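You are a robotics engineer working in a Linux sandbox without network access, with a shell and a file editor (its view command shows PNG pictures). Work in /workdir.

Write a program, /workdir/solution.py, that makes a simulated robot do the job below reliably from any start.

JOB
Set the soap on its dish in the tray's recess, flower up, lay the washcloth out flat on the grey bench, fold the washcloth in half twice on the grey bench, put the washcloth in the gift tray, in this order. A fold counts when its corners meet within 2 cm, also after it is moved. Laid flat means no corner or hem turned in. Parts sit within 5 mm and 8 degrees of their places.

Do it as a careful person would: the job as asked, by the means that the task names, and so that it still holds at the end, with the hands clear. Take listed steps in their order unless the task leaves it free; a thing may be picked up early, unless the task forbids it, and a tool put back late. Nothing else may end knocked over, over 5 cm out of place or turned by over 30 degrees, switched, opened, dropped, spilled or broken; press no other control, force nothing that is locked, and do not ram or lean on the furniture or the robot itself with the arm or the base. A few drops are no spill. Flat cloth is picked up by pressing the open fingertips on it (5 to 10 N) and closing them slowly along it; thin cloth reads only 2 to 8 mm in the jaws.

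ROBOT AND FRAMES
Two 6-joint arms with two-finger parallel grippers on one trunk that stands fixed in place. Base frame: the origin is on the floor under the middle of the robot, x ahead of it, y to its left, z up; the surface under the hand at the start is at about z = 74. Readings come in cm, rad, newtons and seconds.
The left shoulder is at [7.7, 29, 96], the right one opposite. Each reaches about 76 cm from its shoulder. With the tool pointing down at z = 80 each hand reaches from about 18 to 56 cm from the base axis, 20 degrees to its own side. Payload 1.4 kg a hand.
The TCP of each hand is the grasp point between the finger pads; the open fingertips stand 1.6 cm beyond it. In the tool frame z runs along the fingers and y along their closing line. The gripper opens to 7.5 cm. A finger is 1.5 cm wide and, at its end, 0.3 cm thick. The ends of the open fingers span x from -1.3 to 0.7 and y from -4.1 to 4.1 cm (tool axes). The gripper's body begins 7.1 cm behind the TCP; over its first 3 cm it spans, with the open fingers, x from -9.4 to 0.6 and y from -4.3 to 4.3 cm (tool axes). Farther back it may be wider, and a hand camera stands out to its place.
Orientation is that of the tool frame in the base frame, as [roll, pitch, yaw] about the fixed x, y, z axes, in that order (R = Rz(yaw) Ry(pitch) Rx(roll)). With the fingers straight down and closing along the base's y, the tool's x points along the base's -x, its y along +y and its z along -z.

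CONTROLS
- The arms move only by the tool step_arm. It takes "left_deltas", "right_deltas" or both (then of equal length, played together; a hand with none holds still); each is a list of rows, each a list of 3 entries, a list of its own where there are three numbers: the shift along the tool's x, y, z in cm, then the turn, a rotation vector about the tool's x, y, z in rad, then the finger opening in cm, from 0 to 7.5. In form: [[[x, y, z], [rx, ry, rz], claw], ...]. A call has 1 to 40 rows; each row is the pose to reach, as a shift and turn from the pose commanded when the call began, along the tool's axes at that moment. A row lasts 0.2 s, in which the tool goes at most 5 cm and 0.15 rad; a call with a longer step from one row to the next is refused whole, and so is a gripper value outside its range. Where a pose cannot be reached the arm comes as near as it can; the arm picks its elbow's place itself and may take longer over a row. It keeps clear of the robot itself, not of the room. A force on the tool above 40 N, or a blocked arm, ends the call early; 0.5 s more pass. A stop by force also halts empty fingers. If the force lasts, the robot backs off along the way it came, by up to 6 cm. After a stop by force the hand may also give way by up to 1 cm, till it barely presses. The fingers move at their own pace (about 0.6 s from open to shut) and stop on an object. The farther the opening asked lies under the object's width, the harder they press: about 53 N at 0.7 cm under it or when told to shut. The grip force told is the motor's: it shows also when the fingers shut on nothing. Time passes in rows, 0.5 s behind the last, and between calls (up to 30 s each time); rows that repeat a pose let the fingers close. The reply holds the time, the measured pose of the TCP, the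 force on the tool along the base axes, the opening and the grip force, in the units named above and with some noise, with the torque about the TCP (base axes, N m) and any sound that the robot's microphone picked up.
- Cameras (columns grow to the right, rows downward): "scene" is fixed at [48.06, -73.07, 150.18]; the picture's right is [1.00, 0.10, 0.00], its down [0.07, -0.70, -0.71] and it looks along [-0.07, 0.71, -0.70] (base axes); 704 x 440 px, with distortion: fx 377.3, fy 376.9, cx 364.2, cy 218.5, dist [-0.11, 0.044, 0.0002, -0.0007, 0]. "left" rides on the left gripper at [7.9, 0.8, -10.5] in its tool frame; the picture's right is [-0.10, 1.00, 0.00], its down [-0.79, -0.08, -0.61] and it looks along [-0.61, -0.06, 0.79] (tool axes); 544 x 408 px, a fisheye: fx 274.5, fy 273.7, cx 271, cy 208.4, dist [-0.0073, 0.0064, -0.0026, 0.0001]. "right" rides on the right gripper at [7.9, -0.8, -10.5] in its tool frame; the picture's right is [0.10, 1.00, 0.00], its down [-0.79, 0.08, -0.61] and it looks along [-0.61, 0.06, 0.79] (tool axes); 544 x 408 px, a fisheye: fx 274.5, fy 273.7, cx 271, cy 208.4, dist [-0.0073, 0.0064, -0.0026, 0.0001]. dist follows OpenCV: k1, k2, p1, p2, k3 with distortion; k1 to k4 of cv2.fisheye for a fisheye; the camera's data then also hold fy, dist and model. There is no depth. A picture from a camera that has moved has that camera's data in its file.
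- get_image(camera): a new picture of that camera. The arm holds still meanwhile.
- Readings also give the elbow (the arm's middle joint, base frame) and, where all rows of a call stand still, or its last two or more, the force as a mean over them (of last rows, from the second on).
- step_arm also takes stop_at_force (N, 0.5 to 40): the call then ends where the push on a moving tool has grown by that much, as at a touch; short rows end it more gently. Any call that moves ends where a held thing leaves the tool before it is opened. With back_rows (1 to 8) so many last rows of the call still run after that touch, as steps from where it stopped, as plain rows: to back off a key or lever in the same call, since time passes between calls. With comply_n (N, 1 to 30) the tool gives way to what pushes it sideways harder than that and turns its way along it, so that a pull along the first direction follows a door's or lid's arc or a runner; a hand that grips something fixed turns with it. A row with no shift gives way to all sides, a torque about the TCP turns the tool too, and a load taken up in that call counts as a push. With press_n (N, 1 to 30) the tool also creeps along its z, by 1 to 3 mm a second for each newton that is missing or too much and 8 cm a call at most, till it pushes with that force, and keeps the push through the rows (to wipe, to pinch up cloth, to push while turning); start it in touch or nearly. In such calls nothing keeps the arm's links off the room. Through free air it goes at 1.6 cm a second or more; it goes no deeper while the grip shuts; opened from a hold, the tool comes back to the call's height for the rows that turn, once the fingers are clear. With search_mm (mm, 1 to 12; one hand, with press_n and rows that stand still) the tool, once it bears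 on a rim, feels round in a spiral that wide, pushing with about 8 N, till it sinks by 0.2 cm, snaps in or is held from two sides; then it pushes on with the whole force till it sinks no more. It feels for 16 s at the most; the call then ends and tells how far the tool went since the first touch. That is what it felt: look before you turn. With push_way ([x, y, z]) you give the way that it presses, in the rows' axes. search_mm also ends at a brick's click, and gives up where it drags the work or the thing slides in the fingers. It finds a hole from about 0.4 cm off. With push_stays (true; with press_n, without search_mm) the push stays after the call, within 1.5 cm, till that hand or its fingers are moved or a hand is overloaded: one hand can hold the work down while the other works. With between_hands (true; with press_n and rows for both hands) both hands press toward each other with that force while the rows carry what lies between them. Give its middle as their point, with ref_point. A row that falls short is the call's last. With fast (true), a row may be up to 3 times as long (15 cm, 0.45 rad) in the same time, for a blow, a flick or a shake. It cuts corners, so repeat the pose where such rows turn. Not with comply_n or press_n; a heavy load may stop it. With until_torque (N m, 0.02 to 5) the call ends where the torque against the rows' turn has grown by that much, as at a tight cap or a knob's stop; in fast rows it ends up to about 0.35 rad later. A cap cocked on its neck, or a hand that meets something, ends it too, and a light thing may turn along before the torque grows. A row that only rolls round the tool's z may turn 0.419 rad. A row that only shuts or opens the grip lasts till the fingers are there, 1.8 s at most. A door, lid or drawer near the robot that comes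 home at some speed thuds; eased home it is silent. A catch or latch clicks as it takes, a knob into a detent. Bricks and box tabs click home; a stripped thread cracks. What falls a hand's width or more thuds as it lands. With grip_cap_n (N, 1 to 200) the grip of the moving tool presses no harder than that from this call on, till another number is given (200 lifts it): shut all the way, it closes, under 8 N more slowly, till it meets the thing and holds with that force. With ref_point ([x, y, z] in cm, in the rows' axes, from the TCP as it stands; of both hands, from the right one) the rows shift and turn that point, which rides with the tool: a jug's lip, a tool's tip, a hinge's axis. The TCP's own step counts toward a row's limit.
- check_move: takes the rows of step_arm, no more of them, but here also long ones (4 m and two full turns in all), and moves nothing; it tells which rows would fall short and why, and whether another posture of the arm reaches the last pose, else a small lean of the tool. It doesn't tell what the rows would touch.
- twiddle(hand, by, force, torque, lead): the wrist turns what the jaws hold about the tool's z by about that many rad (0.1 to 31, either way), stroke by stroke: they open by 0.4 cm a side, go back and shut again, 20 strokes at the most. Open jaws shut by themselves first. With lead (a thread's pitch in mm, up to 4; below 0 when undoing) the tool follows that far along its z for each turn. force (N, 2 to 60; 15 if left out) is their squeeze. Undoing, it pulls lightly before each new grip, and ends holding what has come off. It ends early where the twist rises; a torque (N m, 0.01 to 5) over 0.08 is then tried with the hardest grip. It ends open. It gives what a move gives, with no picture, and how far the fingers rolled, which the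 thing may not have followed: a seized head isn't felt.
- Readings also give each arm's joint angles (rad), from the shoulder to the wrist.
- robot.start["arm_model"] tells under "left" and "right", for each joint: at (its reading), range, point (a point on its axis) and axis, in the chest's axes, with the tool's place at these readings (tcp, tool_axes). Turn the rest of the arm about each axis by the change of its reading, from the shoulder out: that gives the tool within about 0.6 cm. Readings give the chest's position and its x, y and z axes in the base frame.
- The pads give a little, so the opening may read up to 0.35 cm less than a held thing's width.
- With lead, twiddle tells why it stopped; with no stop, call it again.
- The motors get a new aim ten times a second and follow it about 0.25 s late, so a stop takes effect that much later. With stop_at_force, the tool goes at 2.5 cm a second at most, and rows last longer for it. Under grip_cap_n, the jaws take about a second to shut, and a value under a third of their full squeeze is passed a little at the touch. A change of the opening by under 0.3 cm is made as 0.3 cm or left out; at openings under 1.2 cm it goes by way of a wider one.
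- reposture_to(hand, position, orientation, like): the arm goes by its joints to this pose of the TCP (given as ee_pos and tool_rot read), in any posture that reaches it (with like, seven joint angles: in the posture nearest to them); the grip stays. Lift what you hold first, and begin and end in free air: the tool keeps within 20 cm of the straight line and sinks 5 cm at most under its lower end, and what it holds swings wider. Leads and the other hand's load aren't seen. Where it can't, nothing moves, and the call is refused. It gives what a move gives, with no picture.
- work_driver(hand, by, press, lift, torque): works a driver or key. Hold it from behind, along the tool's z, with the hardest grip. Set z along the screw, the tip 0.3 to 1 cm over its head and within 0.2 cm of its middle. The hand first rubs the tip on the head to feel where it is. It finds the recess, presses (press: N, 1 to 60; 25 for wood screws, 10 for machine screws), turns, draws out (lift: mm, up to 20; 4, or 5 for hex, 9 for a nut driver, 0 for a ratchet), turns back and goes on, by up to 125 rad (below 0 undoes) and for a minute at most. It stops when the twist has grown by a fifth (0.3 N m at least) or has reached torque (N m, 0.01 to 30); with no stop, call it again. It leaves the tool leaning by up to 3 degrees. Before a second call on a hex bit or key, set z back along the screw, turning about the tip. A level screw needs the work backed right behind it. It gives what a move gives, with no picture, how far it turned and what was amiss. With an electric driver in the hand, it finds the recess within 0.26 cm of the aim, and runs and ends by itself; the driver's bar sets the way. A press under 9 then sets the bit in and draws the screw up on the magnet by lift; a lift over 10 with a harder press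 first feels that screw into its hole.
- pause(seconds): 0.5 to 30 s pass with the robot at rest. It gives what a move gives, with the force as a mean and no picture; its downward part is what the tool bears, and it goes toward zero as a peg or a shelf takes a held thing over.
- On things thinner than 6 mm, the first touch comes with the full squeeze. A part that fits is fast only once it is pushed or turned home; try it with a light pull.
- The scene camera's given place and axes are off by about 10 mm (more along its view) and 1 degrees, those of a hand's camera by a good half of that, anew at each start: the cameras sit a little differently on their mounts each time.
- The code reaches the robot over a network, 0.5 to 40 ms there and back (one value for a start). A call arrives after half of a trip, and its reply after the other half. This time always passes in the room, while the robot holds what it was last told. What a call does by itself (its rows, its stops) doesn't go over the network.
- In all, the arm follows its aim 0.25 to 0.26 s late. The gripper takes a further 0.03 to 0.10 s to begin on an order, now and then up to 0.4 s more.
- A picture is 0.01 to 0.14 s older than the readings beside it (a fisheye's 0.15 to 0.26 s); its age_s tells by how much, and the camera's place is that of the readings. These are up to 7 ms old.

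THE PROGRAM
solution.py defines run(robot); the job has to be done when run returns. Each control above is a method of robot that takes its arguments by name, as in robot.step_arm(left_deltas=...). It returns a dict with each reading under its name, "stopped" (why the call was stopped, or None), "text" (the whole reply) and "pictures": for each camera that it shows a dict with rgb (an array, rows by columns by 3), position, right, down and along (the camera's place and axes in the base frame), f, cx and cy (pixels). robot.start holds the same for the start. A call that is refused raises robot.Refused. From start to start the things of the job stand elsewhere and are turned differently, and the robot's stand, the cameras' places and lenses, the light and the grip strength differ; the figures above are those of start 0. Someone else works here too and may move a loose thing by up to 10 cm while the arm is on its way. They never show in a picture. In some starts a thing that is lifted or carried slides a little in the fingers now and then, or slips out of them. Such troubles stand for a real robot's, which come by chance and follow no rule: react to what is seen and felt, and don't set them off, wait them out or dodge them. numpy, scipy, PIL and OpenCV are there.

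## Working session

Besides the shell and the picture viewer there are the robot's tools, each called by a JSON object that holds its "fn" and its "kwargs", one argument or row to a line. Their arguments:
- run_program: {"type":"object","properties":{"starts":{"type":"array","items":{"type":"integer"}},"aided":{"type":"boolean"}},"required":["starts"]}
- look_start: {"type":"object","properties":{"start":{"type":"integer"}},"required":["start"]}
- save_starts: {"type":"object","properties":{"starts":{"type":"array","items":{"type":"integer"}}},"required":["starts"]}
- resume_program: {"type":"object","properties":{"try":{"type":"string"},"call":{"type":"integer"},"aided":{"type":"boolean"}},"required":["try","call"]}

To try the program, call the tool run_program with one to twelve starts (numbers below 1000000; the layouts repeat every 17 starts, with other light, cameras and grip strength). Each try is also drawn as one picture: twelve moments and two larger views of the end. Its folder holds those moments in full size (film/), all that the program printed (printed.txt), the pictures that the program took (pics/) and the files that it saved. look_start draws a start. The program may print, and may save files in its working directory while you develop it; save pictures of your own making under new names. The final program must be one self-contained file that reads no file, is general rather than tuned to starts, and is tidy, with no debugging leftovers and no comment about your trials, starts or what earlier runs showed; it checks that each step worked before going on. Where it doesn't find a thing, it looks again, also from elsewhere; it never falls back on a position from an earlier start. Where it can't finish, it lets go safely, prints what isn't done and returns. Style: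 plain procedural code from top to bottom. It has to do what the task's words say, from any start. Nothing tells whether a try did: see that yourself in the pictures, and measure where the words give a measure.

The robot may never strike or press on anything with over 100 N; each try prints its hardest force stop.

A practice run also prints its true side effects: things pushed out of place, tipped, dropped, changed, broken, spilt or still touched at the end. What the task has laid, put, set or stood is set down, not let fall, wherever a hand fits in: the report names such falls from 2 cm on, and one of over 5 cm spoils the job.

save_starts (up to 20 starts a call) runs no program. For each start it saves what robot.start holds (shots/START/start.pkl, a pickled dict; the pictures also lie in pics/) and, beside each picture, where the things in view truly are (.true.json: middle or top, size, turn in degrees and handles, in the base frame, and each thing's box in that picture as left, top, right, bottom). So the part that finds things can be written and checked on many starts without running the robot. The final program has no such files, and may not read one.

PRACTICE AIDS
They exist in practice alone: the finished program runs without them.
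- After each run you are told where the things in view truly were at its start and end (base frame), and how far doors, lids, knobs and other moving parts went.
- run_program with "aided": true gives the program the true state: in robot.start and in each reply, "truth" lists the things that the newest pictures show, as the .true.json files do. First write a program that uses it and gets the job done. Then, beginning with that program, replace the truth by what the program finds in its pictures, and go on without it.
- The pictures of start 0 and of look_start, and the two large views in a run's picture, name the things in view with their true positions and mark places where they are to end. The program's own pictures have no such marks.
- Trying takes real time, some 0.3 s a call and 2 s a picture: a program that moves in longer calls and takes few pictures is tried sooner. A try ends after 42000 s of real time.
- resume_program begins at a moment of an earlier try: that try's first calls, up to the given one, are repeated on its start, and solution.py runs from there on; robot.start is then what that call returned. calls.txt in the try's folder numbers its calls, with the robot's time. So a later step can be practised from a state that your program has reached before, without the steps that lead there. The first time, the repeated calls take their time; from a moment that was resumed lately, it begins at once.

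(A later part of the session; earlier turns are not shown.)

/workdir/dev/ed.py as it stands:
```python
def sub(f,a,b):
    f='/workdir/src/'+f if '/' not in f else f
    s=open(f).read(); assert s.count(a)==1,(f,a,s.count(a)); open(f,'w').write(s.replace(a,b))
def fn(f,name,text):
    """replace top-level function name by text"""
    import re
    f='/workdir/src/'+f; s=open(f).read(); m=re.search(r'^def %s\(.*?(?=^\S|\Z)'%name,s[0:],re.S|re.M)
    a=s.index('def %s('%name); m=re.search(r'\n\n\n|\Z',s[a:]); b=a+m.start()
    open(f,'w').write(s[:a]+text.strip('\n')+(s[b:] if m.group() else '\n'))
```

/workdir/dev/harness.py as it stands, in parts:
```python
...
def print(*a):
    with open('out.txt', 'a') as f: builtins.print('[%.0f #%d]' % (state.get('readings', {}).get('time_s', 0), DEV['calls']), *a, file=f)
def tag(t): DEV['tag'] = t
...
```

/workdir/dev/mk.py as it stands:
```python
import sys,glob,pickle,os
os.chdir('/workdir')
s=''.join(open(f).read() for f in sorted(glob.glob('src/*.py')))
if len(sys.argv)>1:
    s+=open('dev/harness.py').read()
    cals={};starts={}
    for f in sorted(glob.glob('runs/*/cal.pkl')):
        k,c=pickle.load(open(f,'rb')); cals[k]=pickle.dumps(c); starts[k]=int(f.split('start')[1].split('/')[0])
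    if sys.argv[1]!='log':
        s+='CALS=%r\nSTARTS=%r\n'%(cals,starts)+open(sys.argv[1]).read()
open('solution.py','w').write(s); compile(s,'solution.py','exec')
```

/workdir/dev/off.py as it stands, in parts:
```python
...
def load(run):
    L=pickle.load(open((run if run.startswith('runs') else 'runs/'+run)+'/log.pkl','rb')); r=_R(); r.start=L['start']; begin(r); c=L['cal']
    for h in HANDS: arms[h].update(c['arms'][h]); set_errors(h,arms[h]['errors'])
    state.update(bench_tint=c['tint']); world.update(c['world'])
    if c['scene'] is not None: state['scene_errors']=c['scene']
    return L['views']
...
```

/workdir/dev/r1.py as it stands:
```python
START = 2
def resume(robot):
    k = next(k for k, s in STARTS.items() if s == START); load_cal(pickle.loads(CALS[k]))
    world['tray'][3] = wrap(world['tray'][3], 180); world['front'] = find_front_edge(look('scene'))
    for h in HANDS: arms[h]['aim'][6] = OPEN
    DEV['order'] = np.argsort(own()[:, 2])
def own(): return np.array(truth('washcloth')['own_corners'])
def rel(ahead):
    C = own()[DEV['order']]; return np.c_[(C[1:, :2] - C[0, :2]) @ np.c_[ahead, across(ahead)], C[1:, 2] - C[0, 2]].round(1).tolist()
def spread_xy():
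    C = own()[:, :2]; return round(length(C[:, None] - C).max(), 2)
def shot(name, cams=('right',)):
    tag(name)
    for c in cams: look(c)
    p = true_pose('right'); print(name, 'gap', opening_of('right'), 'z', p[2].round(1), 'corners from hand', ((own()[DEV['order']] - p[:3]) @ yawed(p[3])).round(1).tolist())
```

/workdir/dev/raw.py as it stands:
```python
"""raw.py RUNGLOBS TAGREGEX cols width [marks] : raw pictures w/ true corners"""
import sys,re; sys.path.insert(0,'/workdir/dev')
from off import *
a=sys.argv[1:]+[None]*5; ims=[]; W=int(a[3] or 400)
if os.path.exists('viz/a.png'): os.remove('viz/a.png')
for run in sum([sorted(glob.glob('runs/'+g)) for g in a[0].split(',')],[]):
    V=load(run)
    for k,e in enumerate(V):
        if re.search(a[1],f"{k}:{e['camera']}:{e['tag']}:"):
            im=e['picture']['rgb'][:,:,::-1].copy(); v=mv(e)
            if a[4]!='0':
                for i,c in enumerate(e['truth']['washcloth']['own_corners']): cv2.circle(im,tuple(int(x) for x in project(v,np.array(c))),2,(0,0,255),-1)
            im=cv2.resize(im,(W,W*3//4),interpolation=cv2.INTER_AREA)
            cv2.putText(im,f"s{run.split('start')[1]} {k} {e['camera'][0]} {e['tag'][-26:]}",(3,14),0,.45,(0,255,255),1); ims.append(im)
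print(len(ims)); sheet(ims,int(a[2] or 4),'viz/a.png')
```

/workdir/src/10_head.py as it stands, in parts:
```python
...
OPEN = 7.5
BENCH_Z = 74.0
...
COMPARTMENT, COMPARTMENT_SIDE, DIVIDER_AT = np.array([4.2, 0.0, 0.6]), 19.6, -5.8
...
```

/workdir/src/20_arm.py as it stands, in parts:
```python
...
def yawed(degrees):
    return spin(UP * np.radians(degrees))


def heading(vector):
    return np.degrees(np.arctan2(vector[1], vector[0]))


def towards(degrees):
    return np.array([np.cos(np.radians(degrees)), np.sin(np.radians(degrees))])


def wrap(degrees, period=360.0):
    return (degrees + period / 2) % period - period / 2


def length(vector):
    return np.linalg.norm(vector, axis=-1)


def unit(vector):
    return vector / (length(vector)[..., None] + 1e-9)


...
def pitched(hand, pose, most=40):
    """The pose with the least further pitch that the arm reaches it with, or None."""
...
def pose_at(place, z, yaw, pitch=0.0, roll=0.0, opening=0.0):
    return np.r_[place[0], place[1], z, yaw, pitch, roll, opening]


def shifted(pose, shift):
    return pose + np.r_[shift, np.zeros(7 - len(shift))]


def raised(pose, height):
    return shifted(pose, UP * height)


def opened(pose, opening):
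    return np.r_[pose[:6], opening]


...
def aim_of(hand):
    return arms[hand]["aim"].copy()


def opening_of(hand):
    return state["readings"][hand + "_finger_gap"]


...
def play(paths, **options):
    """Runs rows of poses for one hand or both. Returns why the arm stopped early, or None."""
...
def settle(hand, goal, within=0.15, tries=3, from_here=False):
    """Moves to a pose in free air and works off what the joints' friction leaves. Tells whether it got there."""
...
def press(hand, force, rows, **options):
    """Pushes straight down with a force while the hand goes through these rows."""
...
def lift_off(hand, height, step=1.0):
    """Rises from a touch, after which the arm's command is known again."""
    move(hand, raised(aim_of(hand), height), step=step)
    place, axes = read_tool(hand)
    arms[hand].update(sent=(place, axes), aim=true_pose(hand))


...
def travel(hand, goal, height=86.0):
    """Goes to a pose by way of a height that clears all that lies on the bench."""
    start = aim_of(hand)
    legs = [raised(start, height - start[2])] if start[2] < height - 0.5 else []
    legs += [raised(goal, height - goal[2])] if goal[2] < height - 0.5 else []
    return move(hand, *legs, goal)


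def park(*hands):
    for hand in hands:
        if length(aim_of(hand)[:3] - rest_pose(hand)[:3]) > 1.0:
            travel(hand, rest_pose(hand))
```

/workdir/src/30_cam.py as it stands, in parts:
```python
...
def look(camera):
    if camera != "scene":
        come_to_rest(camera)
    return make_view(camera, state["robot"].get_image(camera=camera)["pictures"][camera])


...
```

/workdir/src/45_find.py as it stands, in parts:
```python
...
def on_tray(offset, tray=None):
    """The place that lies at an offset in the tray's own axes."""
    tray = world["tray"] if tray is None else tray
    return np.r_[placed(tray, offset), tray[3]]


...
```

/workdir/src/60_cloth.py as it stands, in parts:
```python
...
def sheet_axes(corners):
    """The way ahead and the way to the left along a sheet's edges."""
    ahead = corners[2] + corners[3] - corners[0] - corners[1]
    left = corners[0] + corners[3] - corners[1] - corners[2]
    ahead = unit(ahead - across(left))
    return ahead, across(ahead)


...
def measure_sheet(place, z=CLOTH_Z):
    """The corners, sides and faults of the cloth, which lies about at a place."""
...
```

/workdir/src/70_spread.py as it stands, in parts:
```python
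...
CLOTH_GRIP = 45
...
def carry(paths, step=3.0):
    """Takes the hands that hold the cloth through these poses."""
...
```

```bash
cd /workdir; cut -c1-220 runs/018_start2/out.txt; python3 dev/raw.py '018_start2' 'closed|lifted|up\d|hang|over|arc|pressed|open' 5 380 0
```

```text
[408 #6] TRUE cloth [[52.2, -4.7, 76.4], [52.9, -5.6, 75.5], [52.1, -5.6, 74.9], [52.7, -4.7, 74.3]] open 0.28 top 78.2 gaps [1.  1.2 1.5 1.5 1.8 2.2]
[408 #6] before [[-0.6, -0.9, 0.6], [0.2, -0.9, 1.2], [-0.5, -0.0, 2.1]]
[434 #19] closed gap 1.34 z 74.9 corners from hand [[6.9, -1.3, -0.6], [6.2, -1.6, -0.1], [6.7, -2.8, 1.2], [6.1, -1.8, 4.7]]
[436 #22] lifted gap 1.2 z 75.8 corners from hand [[6.8, -1.1, -0.9], [6.2, -1.3, -0.0], [6.6, -2.6, 1.2], [6.0, -1.7, 4.6]]
[436 #22] . scoop right True 1.2
[438 #25] up5 gap 1.18 z 80.4 corners from hand [[6.9, -1.2, -1.0], [6.1, -1.4, -0.1], [6.6, -2.7, 1.1], [6.0, -1.7, 4.5]]
[442 #29] hang gap 1.18 z 93.5 corners from hand [[6.8, -1.3, 1.2], [5.9, -1.4, 1.9], [6.1, -2.4, 3.3], [4.4, -1.1, 6.3]]
[447 #32] over gap 1.15 z 87.3 corners from hand [[6.7, -1.4, -0.7], [6.0, -1.1, 0.3], [6.7, -1.7, 2.1], [5.9, 0.7, 4.9]]
[450 #35] arc0 gap 1.15 z 86.2 corners from hand [[6.7, -1.5, -0.7], [6.1, -1.3, 0.2], [6.7, -1.9, 1.9], [6.0, 0.3, 4.8]]
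[452 #38] arc1 gap 1.15 z 84.8 corners from hand [[6.7, -1.6, -0.7], [6.0, -1.3, 0.3], [6.7, -2.1, 2.0], [6.0, 0.2, 5.0]]
[454 #41] arc2 gap 1.15 z 82.4 corners from hand [[6.8, -1.7, -0.7], [6.1, -1.4, 0.2], [6.8, -2.1, 1.9], [6.0, -0.1, 4.9]]
[456 #44] arc3 gap 1.15 z 79.9 corners from hand [[6.7, -1.6, -0.6], [6.1, -1.3, 0.3], [6.7, -2.0, 2.0], [6.0, -0.1, 5.0]]
[458 #47] arc4 gap 1.15 z 77.5 corners from hand [[6.5, -1.8, -0.4], [6.0, -1.3, 0.3], [6.7, -1.9, 1.9], [6.1, -0.2, 4.9]]
[461 #50] pressed gap 1.15 z 76.5 corners from hand [[6.3, -1.9, 0.0], [5.9, -1.4, 0.7], [6.7, -1.8, 2.1], [6.1, -0.1, 4.9]]
[464 #53] open2 gap 2.02 z 76.3 corners from hand [[6.2, -2.0, 0.4], [6.1, -1.5, 1.2], [7.1, -1.6, 2.1], [6.1, -0.5, 4.9]]
[466 #56] open4 gap 3.52 z 76.2 corners from hand [[6.4, -2.4, 1.4], [6.5, -1.5, 1.9], [7.6, -1.2, 2.4], [6.3, -0.2, 4.5]]
[468 #59] open5 gap 5.23 z 76.1 corners from hand [[6.9, -2.1, 1.3], [6.8, -1.2, 1.7], [7.7, -0.8, 2.4], [6.3, -0.2, 4.0]]
[470 #62] up3 gap 5.22 z 78.8 corners from hand [[6.2, -3.5, -0.5], [6.3, -2.4, -0.4], [6.9, -2.4, 0.1], [6.1, -1.3, 1.5]]
[472 #65] up7 gap 5.22 z 82.8 corners from hand [[6.0, -4.8, -4.6], [6.1, -3.7, -5.4], [6.5, -4.1, -4.7], [6.0, -2.9, -4.2]]
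[472 #65] after [[0.1, 1.1, -0.8], [0.5, 0.7, -0.1], [0.0, 1.9, 0.4]] 1.9
17
```

View /workdir/viz/a.png

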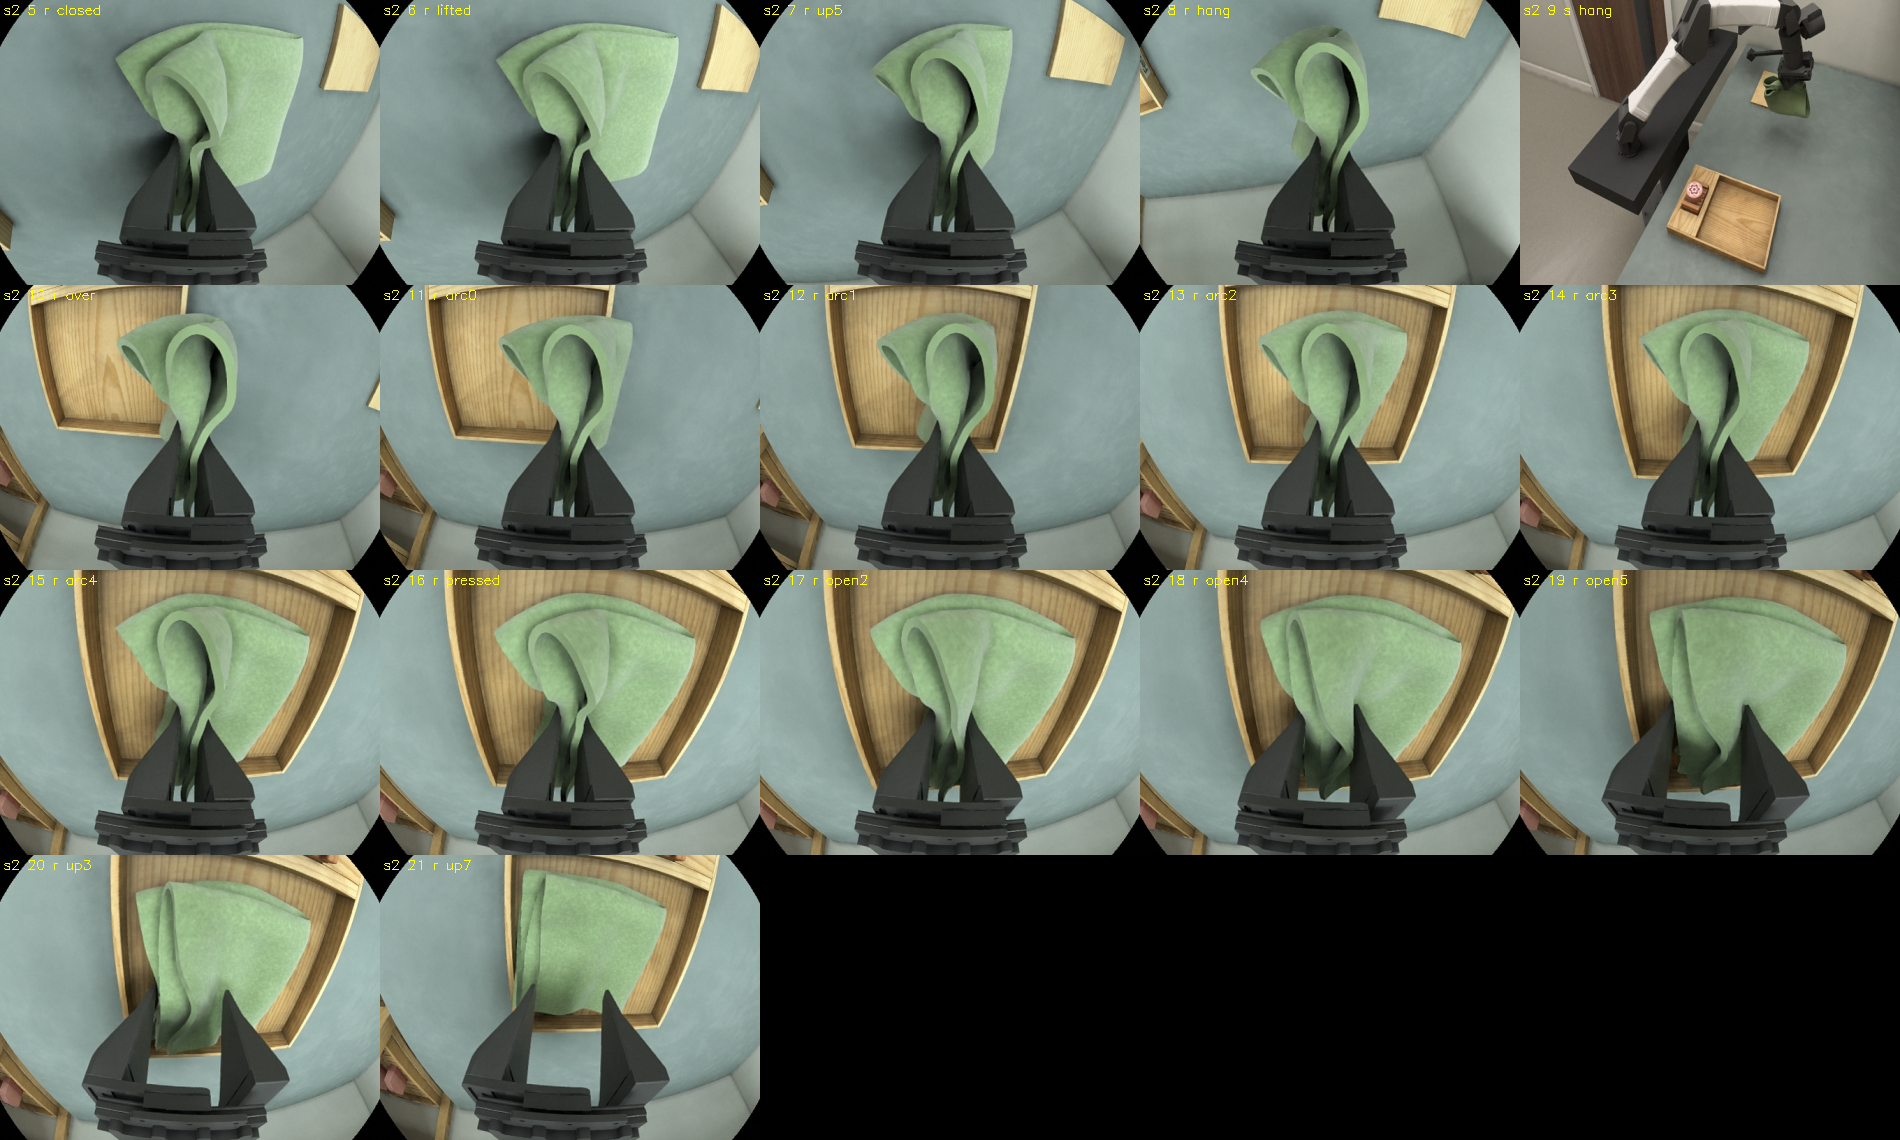

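```bash
cd /workdir; for f in runs/017*/out.txt; do grep -A3 'washcloth: again' $f | grep -E 'pinch|scoop|trails' | cut -c1-60 | tr '\n' '|'; echo; done
cat dev/r1.py > dev/r2.py; cat >> dev/r2.py <<'E'
def squeeze(place, yaw, pitch, opening, force, level):
    pose = pitched('right', pose_at(place, level + 1.5, yaw, pitch, opening=opening))
    travel('right', raised(pose, 3), height=84); settle('right', pose, 0.25, tries=2)
    openings = [opening] * 10 + list(np.arange(opening - 0.4, 2.0, -0.4)) + [0] * 4
    press('right', force, [opened(aim_of('right'), o) for o in openings], grip_cap_n=CLOTH_GRIP)
    shot('closed'); lift_off('right', 2.0)
def down_and_open(opening, way=np.zeros(2)):
    press('right', 8, [aim_of('right')] * 12); shot('pressed')
    g0 = opening_of('right'); a = aim_of('right')
    play({'right': [opened(shifted(a, way * (g - g0) / 2), g) for g in np.r_[np.arange(g0 + 0.5, opening, 0.5), opening, opening]]}); shot('opened')
    lift_off('right', 7, step=1.5); shot('up')
def exp(robot):
    resume(robot)
    corners = measure_sheet(own()[:, :2].mean(0) + [-7, 7], BENCH_Z + 1.0)[0]
    ahead, left = sheet_axes(corners); before = np.array(rel(ahead)); park('left')
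    middle = on_tray(COMPARTMENT); turn = wrap(middle[3] - heading(ahead)); c = corners.mean(0)
    place = c + OFF[0] * ahead + OFF[1] * left; yaw = heading(ahead) + YAW
    squeeze(place, yaw, 0, OPENING, FORCE, BENCH_Z + 1.5)
    pose = aim_of('right'); out = unit(place - c) if length(OFF) > 1 else 0 * c; hang = length(OFF) + (8 if length(OFF) > 1 else 6)
    end = middle[:2] + yawed(turn)[:2, :2] @ (place - c); out2 = yawed(turn)[:2, :2] @ out
    carry({'right': [shifted(pose, np.r_[-2 * out, 5]), pose_at(pose[:2] - 6 * out, 80 + hang, pose[3], pose[4])]}, step=1.8); shot('hang', ('right', 'scene'))
    path = [pose_at(end - hang * out2, 80 + hang, pose[3] + turn, pose[4])]
    path += [pose_at(end - hang * (1 - s) * out2, middle[2] + 2.5 + (hang - 1) * co, pose[3] + turn, pose[4]) for co, s in map(towards, (0, 20, 40, 60, 75, 90))]
    carry({'right': path}, step=1.6)
    down_and_open(OPENING)
    print('RESULT', OFF, YAW, OPENING, FORCE, 'before', before.tolist(), 'after', rel(towards(middle[3])), spread_xy())
    travel('right', pose_at(middle[:2] - [3, 0], 95, 0, opening=OPEN)); tag('end'); look('right')
E
cp dev/r2.py dev/rx.py; echo "OFF, YAW, OPENING, FORCE = np.array([0., 0.]), 0, 7.4, 12" >> dev/rx.py; python3 dev/mk.py dev/rx.py
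```

```text
[578 #357] . pinch right True 0.85|[600 #364] the cloth trails 9.7 cm|[652 #392] . scoop right True 0.34|
[539 #328] . pinch right True 0.42|[555 #334] the cloth trails 25.5 cm|[619 #362] . scoop right True 0.42|
[514 #314] . pinch right True 0.41|[530 #320] the cloth trails 17.9 cm|[575 #347] . scoop right True 0.3|

[579 #341] . pinch right True 0.46|[598 #348] the cloth trails 10.7 cm|[646 #375] . scoop right True 0.26|

[490 #303] . pinch right True 0.24|[506 #309] the cloth trails 29.9 cm|[557 #336] . scoop right True 0.45|
[541 #345] . pinch right True 0.59|[557 #351] the cloth trails 16.9 cm|[606 #378] . scoop right True 0.28|
[515 #306] . pinch right True 0.41|[535 #313] the cloth trails 15.1 cm|


[528 #326] . pinch right True 0.3|[544 #332] the cloth trails 36.3 cm|[554 #337] . pinch left True 0.36|
```

{"fn": "resume_program", "kwargs": {
  "try": "017_start2",
  "call": 249,
  "aided": true
}}

```text
start 2: the program ran to its end; ended at 447 s after 31 calls; force stops 0; side effects: none; picture: runs/019_start2/film.png
truly, at the start (base frame, cm): wooden gift tray middle [38.8, -30.9, 75.7], turned -178.0 degrees; soap dish middle [24.8, 25.7, 75.2], turned 171.0 degrees; round soap middle [33.9, 10.5, 75.2], turned 24.0 degrees; washcloth middle [37.7, -4.8, 76.4], its own corners [[40.6, 1.1, 74.3], [31.8, -4.0, 74.3], [34.0, -20.1, 74.3], [43.7, 1.4, 74.3]], 31% lying open; grey bench top [58.5, -3.5, 74.0], turned -90.0 degrees; gift tray top [43.0, -30.7, 74.6], turned -178.0 degrees; dish board middle [37.6, 27.9, 74.4], turned -90.0 degrees
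truly, at the end (base frame, cm): wooden gift tray middle [38.9, -30.7, 75.7], turned -178.0 degrees; soap dish middle [28.7, -30.8, 78.0], turned -178.0 degrees; round soap middle [28.5, -30.9, 79.9], turned 25.0 degrees; washcloth middle [43.0, -30.8, 76.8], its own corners [[49.7, -35.9, 76.0], [50.1, -36.9, 75.4], [49.3, -36.6, 74.9], [49.5, -30.2, 74.9]], 19% lying open; grey bench top [58.5, -3.5, 74.0], turned -90.0 degrees; gift tray top [43.1, -30.6, 74.6], turned -178.0 degrees; dish board middle [37.6, 27.9, 74.4], turned -90.0 degrees
```

```bash
cd /workdir; cat > dev/rr.sh <<'E'
r=$(ls -d runs/[0-9]* | sort | tail -1); grep -v 'TRUE cloth' $r/out.txt | sed 's/corners from hand//' | cut -c1-200; python3 dev/raw.py $(basename $r) "${1:-closed|hang|pressed|opened|:up:|:end:}" ${2:-7} ${3:-280} 0 >/dev/null
E
sh dev/rr.sh
```

```text
[421 #12] closed gap 1.73 z 75.1  [[7.0, -5.3, -0.8], [6.2, -6.1, -0.2], [7.0, -6.1, 0.4], [5.8, -5.4, 1.7]]
[426 #17] hang gap 1.46 z 85.5  [[7.3, 0.6, -6.8], [7.0, -1.0, -5.4], [7.9, -2.2, -4.3], [6.9, -3.1, -2.3]]
[437 #22] pressed gap 1.44 z 76.9  [[6.8, 0.8, -2.1], [6.4, -5.0, -2.0], [7.3, -5.0, -1.5], [6.6, -4.1, -0.8]]
[441 #25] opened gap 7.41 z 76.6  [[6.6, 0.7, -1.7], [6.4, -5.7, -1.7], [7.2, -6.0, -1.2], [6.8, -4.9, -0.4]]
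[444 #28] up gap 7.42 z 83.3  [[6.9, 0.7, -8.4], [6.6, -5.7, -8.4], [7.3, -6.0, -7.9], [7.0, -5.0, -7.3]]
[444 #28] RESULT [0. 0.] 0 7.4 12 before [[-0.6, -0.9, 0.6], [0.2, -0.9, 1.2], [-0.5, -0.0, 2.1]] after [[-0.4, -6.4, 0.0], [0.4, -6.7, 0.5], [0.1, -5.7, 1.1]] 6.73
```

View /workdir/viz/a.png

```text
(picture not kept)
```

```bash
cd /workdir && python3 - <<'E'
import sys; sys.path.insert(0,'dev')
from ed import *
sub('dev/r2.py','''    press('right', 8, [aim_of('right')] * 12); shot('pressed')
    g0 = opening_of('right'); a = aim_of('right')
    play({'right': [opened(shifted(a, way * (g - g0) / 2), g) for g in np.r_[np.arange(g0 + 0.5, opening, 0.5), opening, opening]]}); shot('opened')
''','''    press('right', 10, [aim_of('right')] * 15); shot('pressed')
    g0 = opening_of('right'); a = aim_of('right')
    press('right', 10, [opened(shifted(a, way * (g - g0) / 2), g) for g in np.r_[[g0 + 0.6] * 6, np.arange(g0 + 1.0, opening, 0.4), opening, opening]]); shot('opened')
''')
E
cp dev/r2.py dev/rx.py; echo "OFF, YAW, OPENING, FORCE = np.array([3.0, -3.0]), -45, 6.5, 12" >> dev/rx.py; python3 dev/mk.py dev/rx.py
```

```text
(no output)
```

{"fn": "resume_program", "kwargs": {
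  "try": "017_start2",
  "call": 249,
  "aided": true
}}

```text
start 2: the program ran to its end; ended at 410 s after 7 calls; force stops 0; side effects: none; picture: runs/020_start2/film.png
truly, at the start (base frame, cm): wooden gift tray middle [38.8, -30.9, 75.7], turned -178.0 degrees; soap dish middle [24.8, 25.7, 75.2], turned 171.0 degrees; round soap middle [33.9, 10.5, 75.2], turned 24.0 degrees; washcloth middle [37.7, -4.8, 76.4], its own corners [[40.6, 1.1, 74.3], [31.8, -4.0, 74.3], [34.0, -20.1, 74.3], [43.7, 1.4, 74.3]], 31% lying open; grey bench top [58.5, -3.5, 74.0], turned -90.0 degrees; gift tray top [43.0, -30.7, 74.6], turned -178.0 degrees; dish board middle [37.6, 27.9, 74.4], turned -90.0 degrees
truly, at the end (base frame, cm): wooden gift tray middle [38.9, -30.7, 75.7], turned -178.0 degrees; soap dish middle [28.7, -30.8, 78.0], turned -178.0 degrees; round soap middle [28.5, -30.9, 79.9], turned 25.0 degrees; washcloth middle [45.6, 2.0, 75.2], its own corners [[52.2, -4.7, 76.4], [52.9, -5.6, 75.5], [52.1, -5.6, 74.9], [52.7, -4.7, 74.3]], 28% lying open; grey bench top [58.5, -3.5, 74.0], turned -90.0 degrees; gift tray top [43.1, -30.6, 74.6], turned -178.0 degrees; dish board middle [37.6, 27.9, 74.4], turned -90.0 degrees
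```

```bash
cd /workdir; sh dev/rr.sh
```

```text
[410 #7] Traceback (most recent call last):
  File "solution.py", line 1943, in run
    begin(r); exp(r)
              ~~~^^^
  File "solution.py", line 1983, in exp
    squeeze(place, yaw, 0, OPENING, FORCE, BENCH_Z + 1.5)
    ~~~~~~~^^^^^^^^^^^^^^^^^^^^^^^^^^^^^^^^^^^^^^^^^^^^^^
  File "solution.py", line 1968, in squeeze
    travel('right', raised(pose, 3), height=84); settle('right', pose, 0.25, tries=2)
                    ~~~~~~^^^^^^^^^
  File "solution.py", line 247, in raised
    return shifted(pose, UP * height)
  File "solution.py", line 243, in shifted
    return pose + np.r_[shift, np.zeros(7 - len(shift))]
           ~~~~~^~~~~~~~~~~~~~~~~~~~~~~~~~~~~~~~~~~~~~~~
TypeError: unsupported operand type(s) for +: 'NoneType' and 'float'
Traceback (most recent call last):
  File "/workdir/dev/raw.py", line 15, in <module>
    print(len(ims)); sheet(ims,int(a[2] or 4),'viz/a.png')
                     ~~~~~^^^^^^^^^^^^^^^^^^^^^^^^^^^^^^^^
  File "/workdir/dev/sheet.py", line 4, in sheet
    H=max(i.shape[0] for i in ims); W=max(i.shape[1] for i in ims)
ValueError: max() iterable argument is empty
```

View /workdir/viz/a.png

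```text
The path /workdir/viz/a.png does not exist. Please provide a valid path.
```

```bash
cd /workdir && python3 - <<'E'
import sys; sys.path.insert(0,'dev')
from ed import *
sub('dev/r2.py',"    pose = aim_of('right'); out =","    pose = aim_of('right'); print('pose', pose); out =")
E
cp dev/r2.py dev/rx.py; echo "OFF, YAW, OPENING, FORCE = np.array([4.2, -2.0]), 0, 6.5, 12" >> dev/rx.py; python3 dev/mk.py dev/rx.py
```

```text
(no output)
```

{"fn": "resume_program", "kwargs": {
  "try": "017_start2",
  "call": 249,
  "aided": true
}}

```text
start 2: the program ran to its end; ended at 451 s after 32 calls; force stops 0; side effects: none; picture: runs/021_start2/film.png
truly, at the start (base frame, cm): wooden gift tray middle [38.8, -30.9, 75.7], turned -178.0 degrees; soap dish middle [24.8, 25.7, 75.2], turned 171.0 degrees; round soap middle [33.9, 10.5, 75.2], turned 24.0 degrees; washcloth middle [37.7, -4.8, 76.4], its own corners [[40.6, 1.1, 74.3], [31.8, -4.0, 74.3], [34.0, -20.1, 74.3], [43.7, 1.4, 74.3]], 31% lying open; grey bench top [58.5, -3.5, 74.0], turned -90.0 degrees; gift tray top [43.0, -30.7, 74.6], turned -178.0 degrees; dish board middle [37.6, 27.9, 74.4], turned -90.0 degrees
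truly, at the end (base frame, cm): wooden gift tray middle [38.9, -30.7, 75.7], turned -178.0 degrees; soap dish middle [28.7, -30.8, 78.0], turned -178.0 degrees; round soap middle [28.5, -30.9, 79.9], turned 25.0 degrees; washcloth middle [43.7, -31.9, 76.2], its own corners [[50.2, -37.5, 76.9], [50.6, -38.9, 76.0], [50.0, -38.2, 75.5], [50.5, -37.7, 74.9]], 24% lying open; grey bench top [58.5, -3.5, 74.0], turned -90.0 degrees; gift tray top [43.1, -30.6, 74.6], turned -178.0 degrees; dish board middle [37.6, 27.9, 74.4], turned -90.0 degrees
```

```bash
cd /workdir; sh dev/rr.sh
```

```text
[421 #13] closed gap 1.74 z 75.2  [[3.2, -2.5, -0.9], [2.6, -3.2, -0.1], [3.2, -2.9, 0.7], [2.3, -2.1, 0.9]]
[422 #14] pose [50.1  0.4 76.1 -1.9 20.9  0.8  0. ]
[426 #18] hang gap 1.47 z 92.3  [[3.5, -1.1, -3.5], [2.9, -1.8, -3.4], [3.8, -2.5, -2.2], [2.8, -2.0, -0.6]]
[439 #23] pressed gap 1.47 z 76.5  [[3.4, -2.6, -1.3], [2.8, -3.0, -1.0], [3.5, -3.1, -0.0], [2.6, -1.8, 0.7]]
[445 #26] opened gap 6.4 z 75.9  [[3.0, -3.9, -1.0], [2.5, -4.5, -0.8], [3.2, -5.3, -0.1], [2.5, -4.1, 0.4]]
[448 #29] up gap 6.43 z 82.2  [[3.5, -4.5, -7.3], [3.0, -5.0, -6.7], [3.6, -5.7, -6.2], [3.2, -4.3, -5.3]]
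[448 #29] RESULT [ 4.2 -2. ] 0 6.5 12 before [[-0.6, -0.9, 0.6], [0.2, -0.9, 1.2], [-0.5, -0.0, 2.1]] after [[-0.5, -0.5, 0.6], [0.1, -1.2, 1.1], [-0.3, 0.2, 2.0]] 1.46
```

View /workdir/viz/a.png

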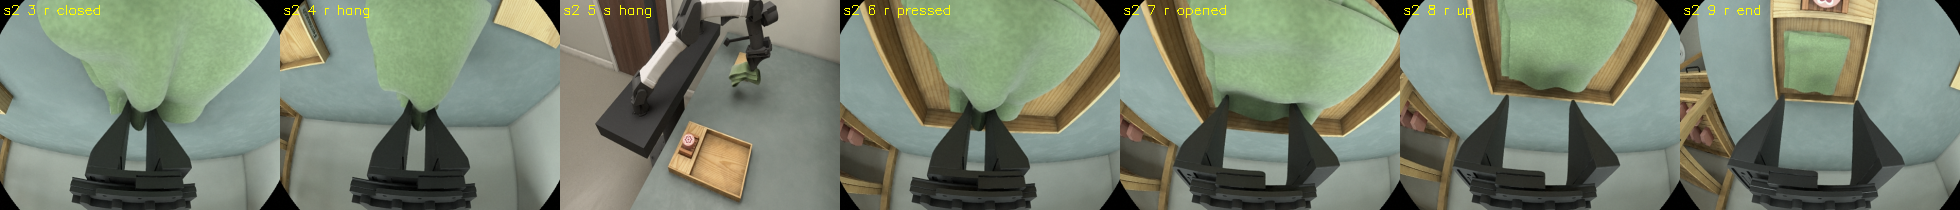

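```bash
cd /workdir; ls runs/021_start2/film | head -20; python3 - <<'E'
import cv2,glob,pickle,numpy as np
L=pickle.load(open('/workdir/runs/021_start2/log.pkl','rb'))['views']
a=[e['picture']['rgb'][:,:,::-1] for e in L if e['tag'] in('up','end')]
s=[e['picture']['rgb'][:,:,::-1] for e in L if e['tag']=='hang' and e['camera']=='scene'][0]
im=np.hstack([cv2.resize(a[0][:200,120:420],(600,400)),cv2.resize(a[1][:200,120:420],(600,400)),cv2.resize(s[80:240,330:570],(600,400))])
cv2.imwrite('/workdir/viz/a.png',im)
E
```

```text
00_400s.png
01_400s.png
02_402s.png
03_402s.png
04_425s.png
05_425s.png
06_426s.png
07_426s.png
08_450s.png
09_450s.png
10_451s.png
11_451s.png
```

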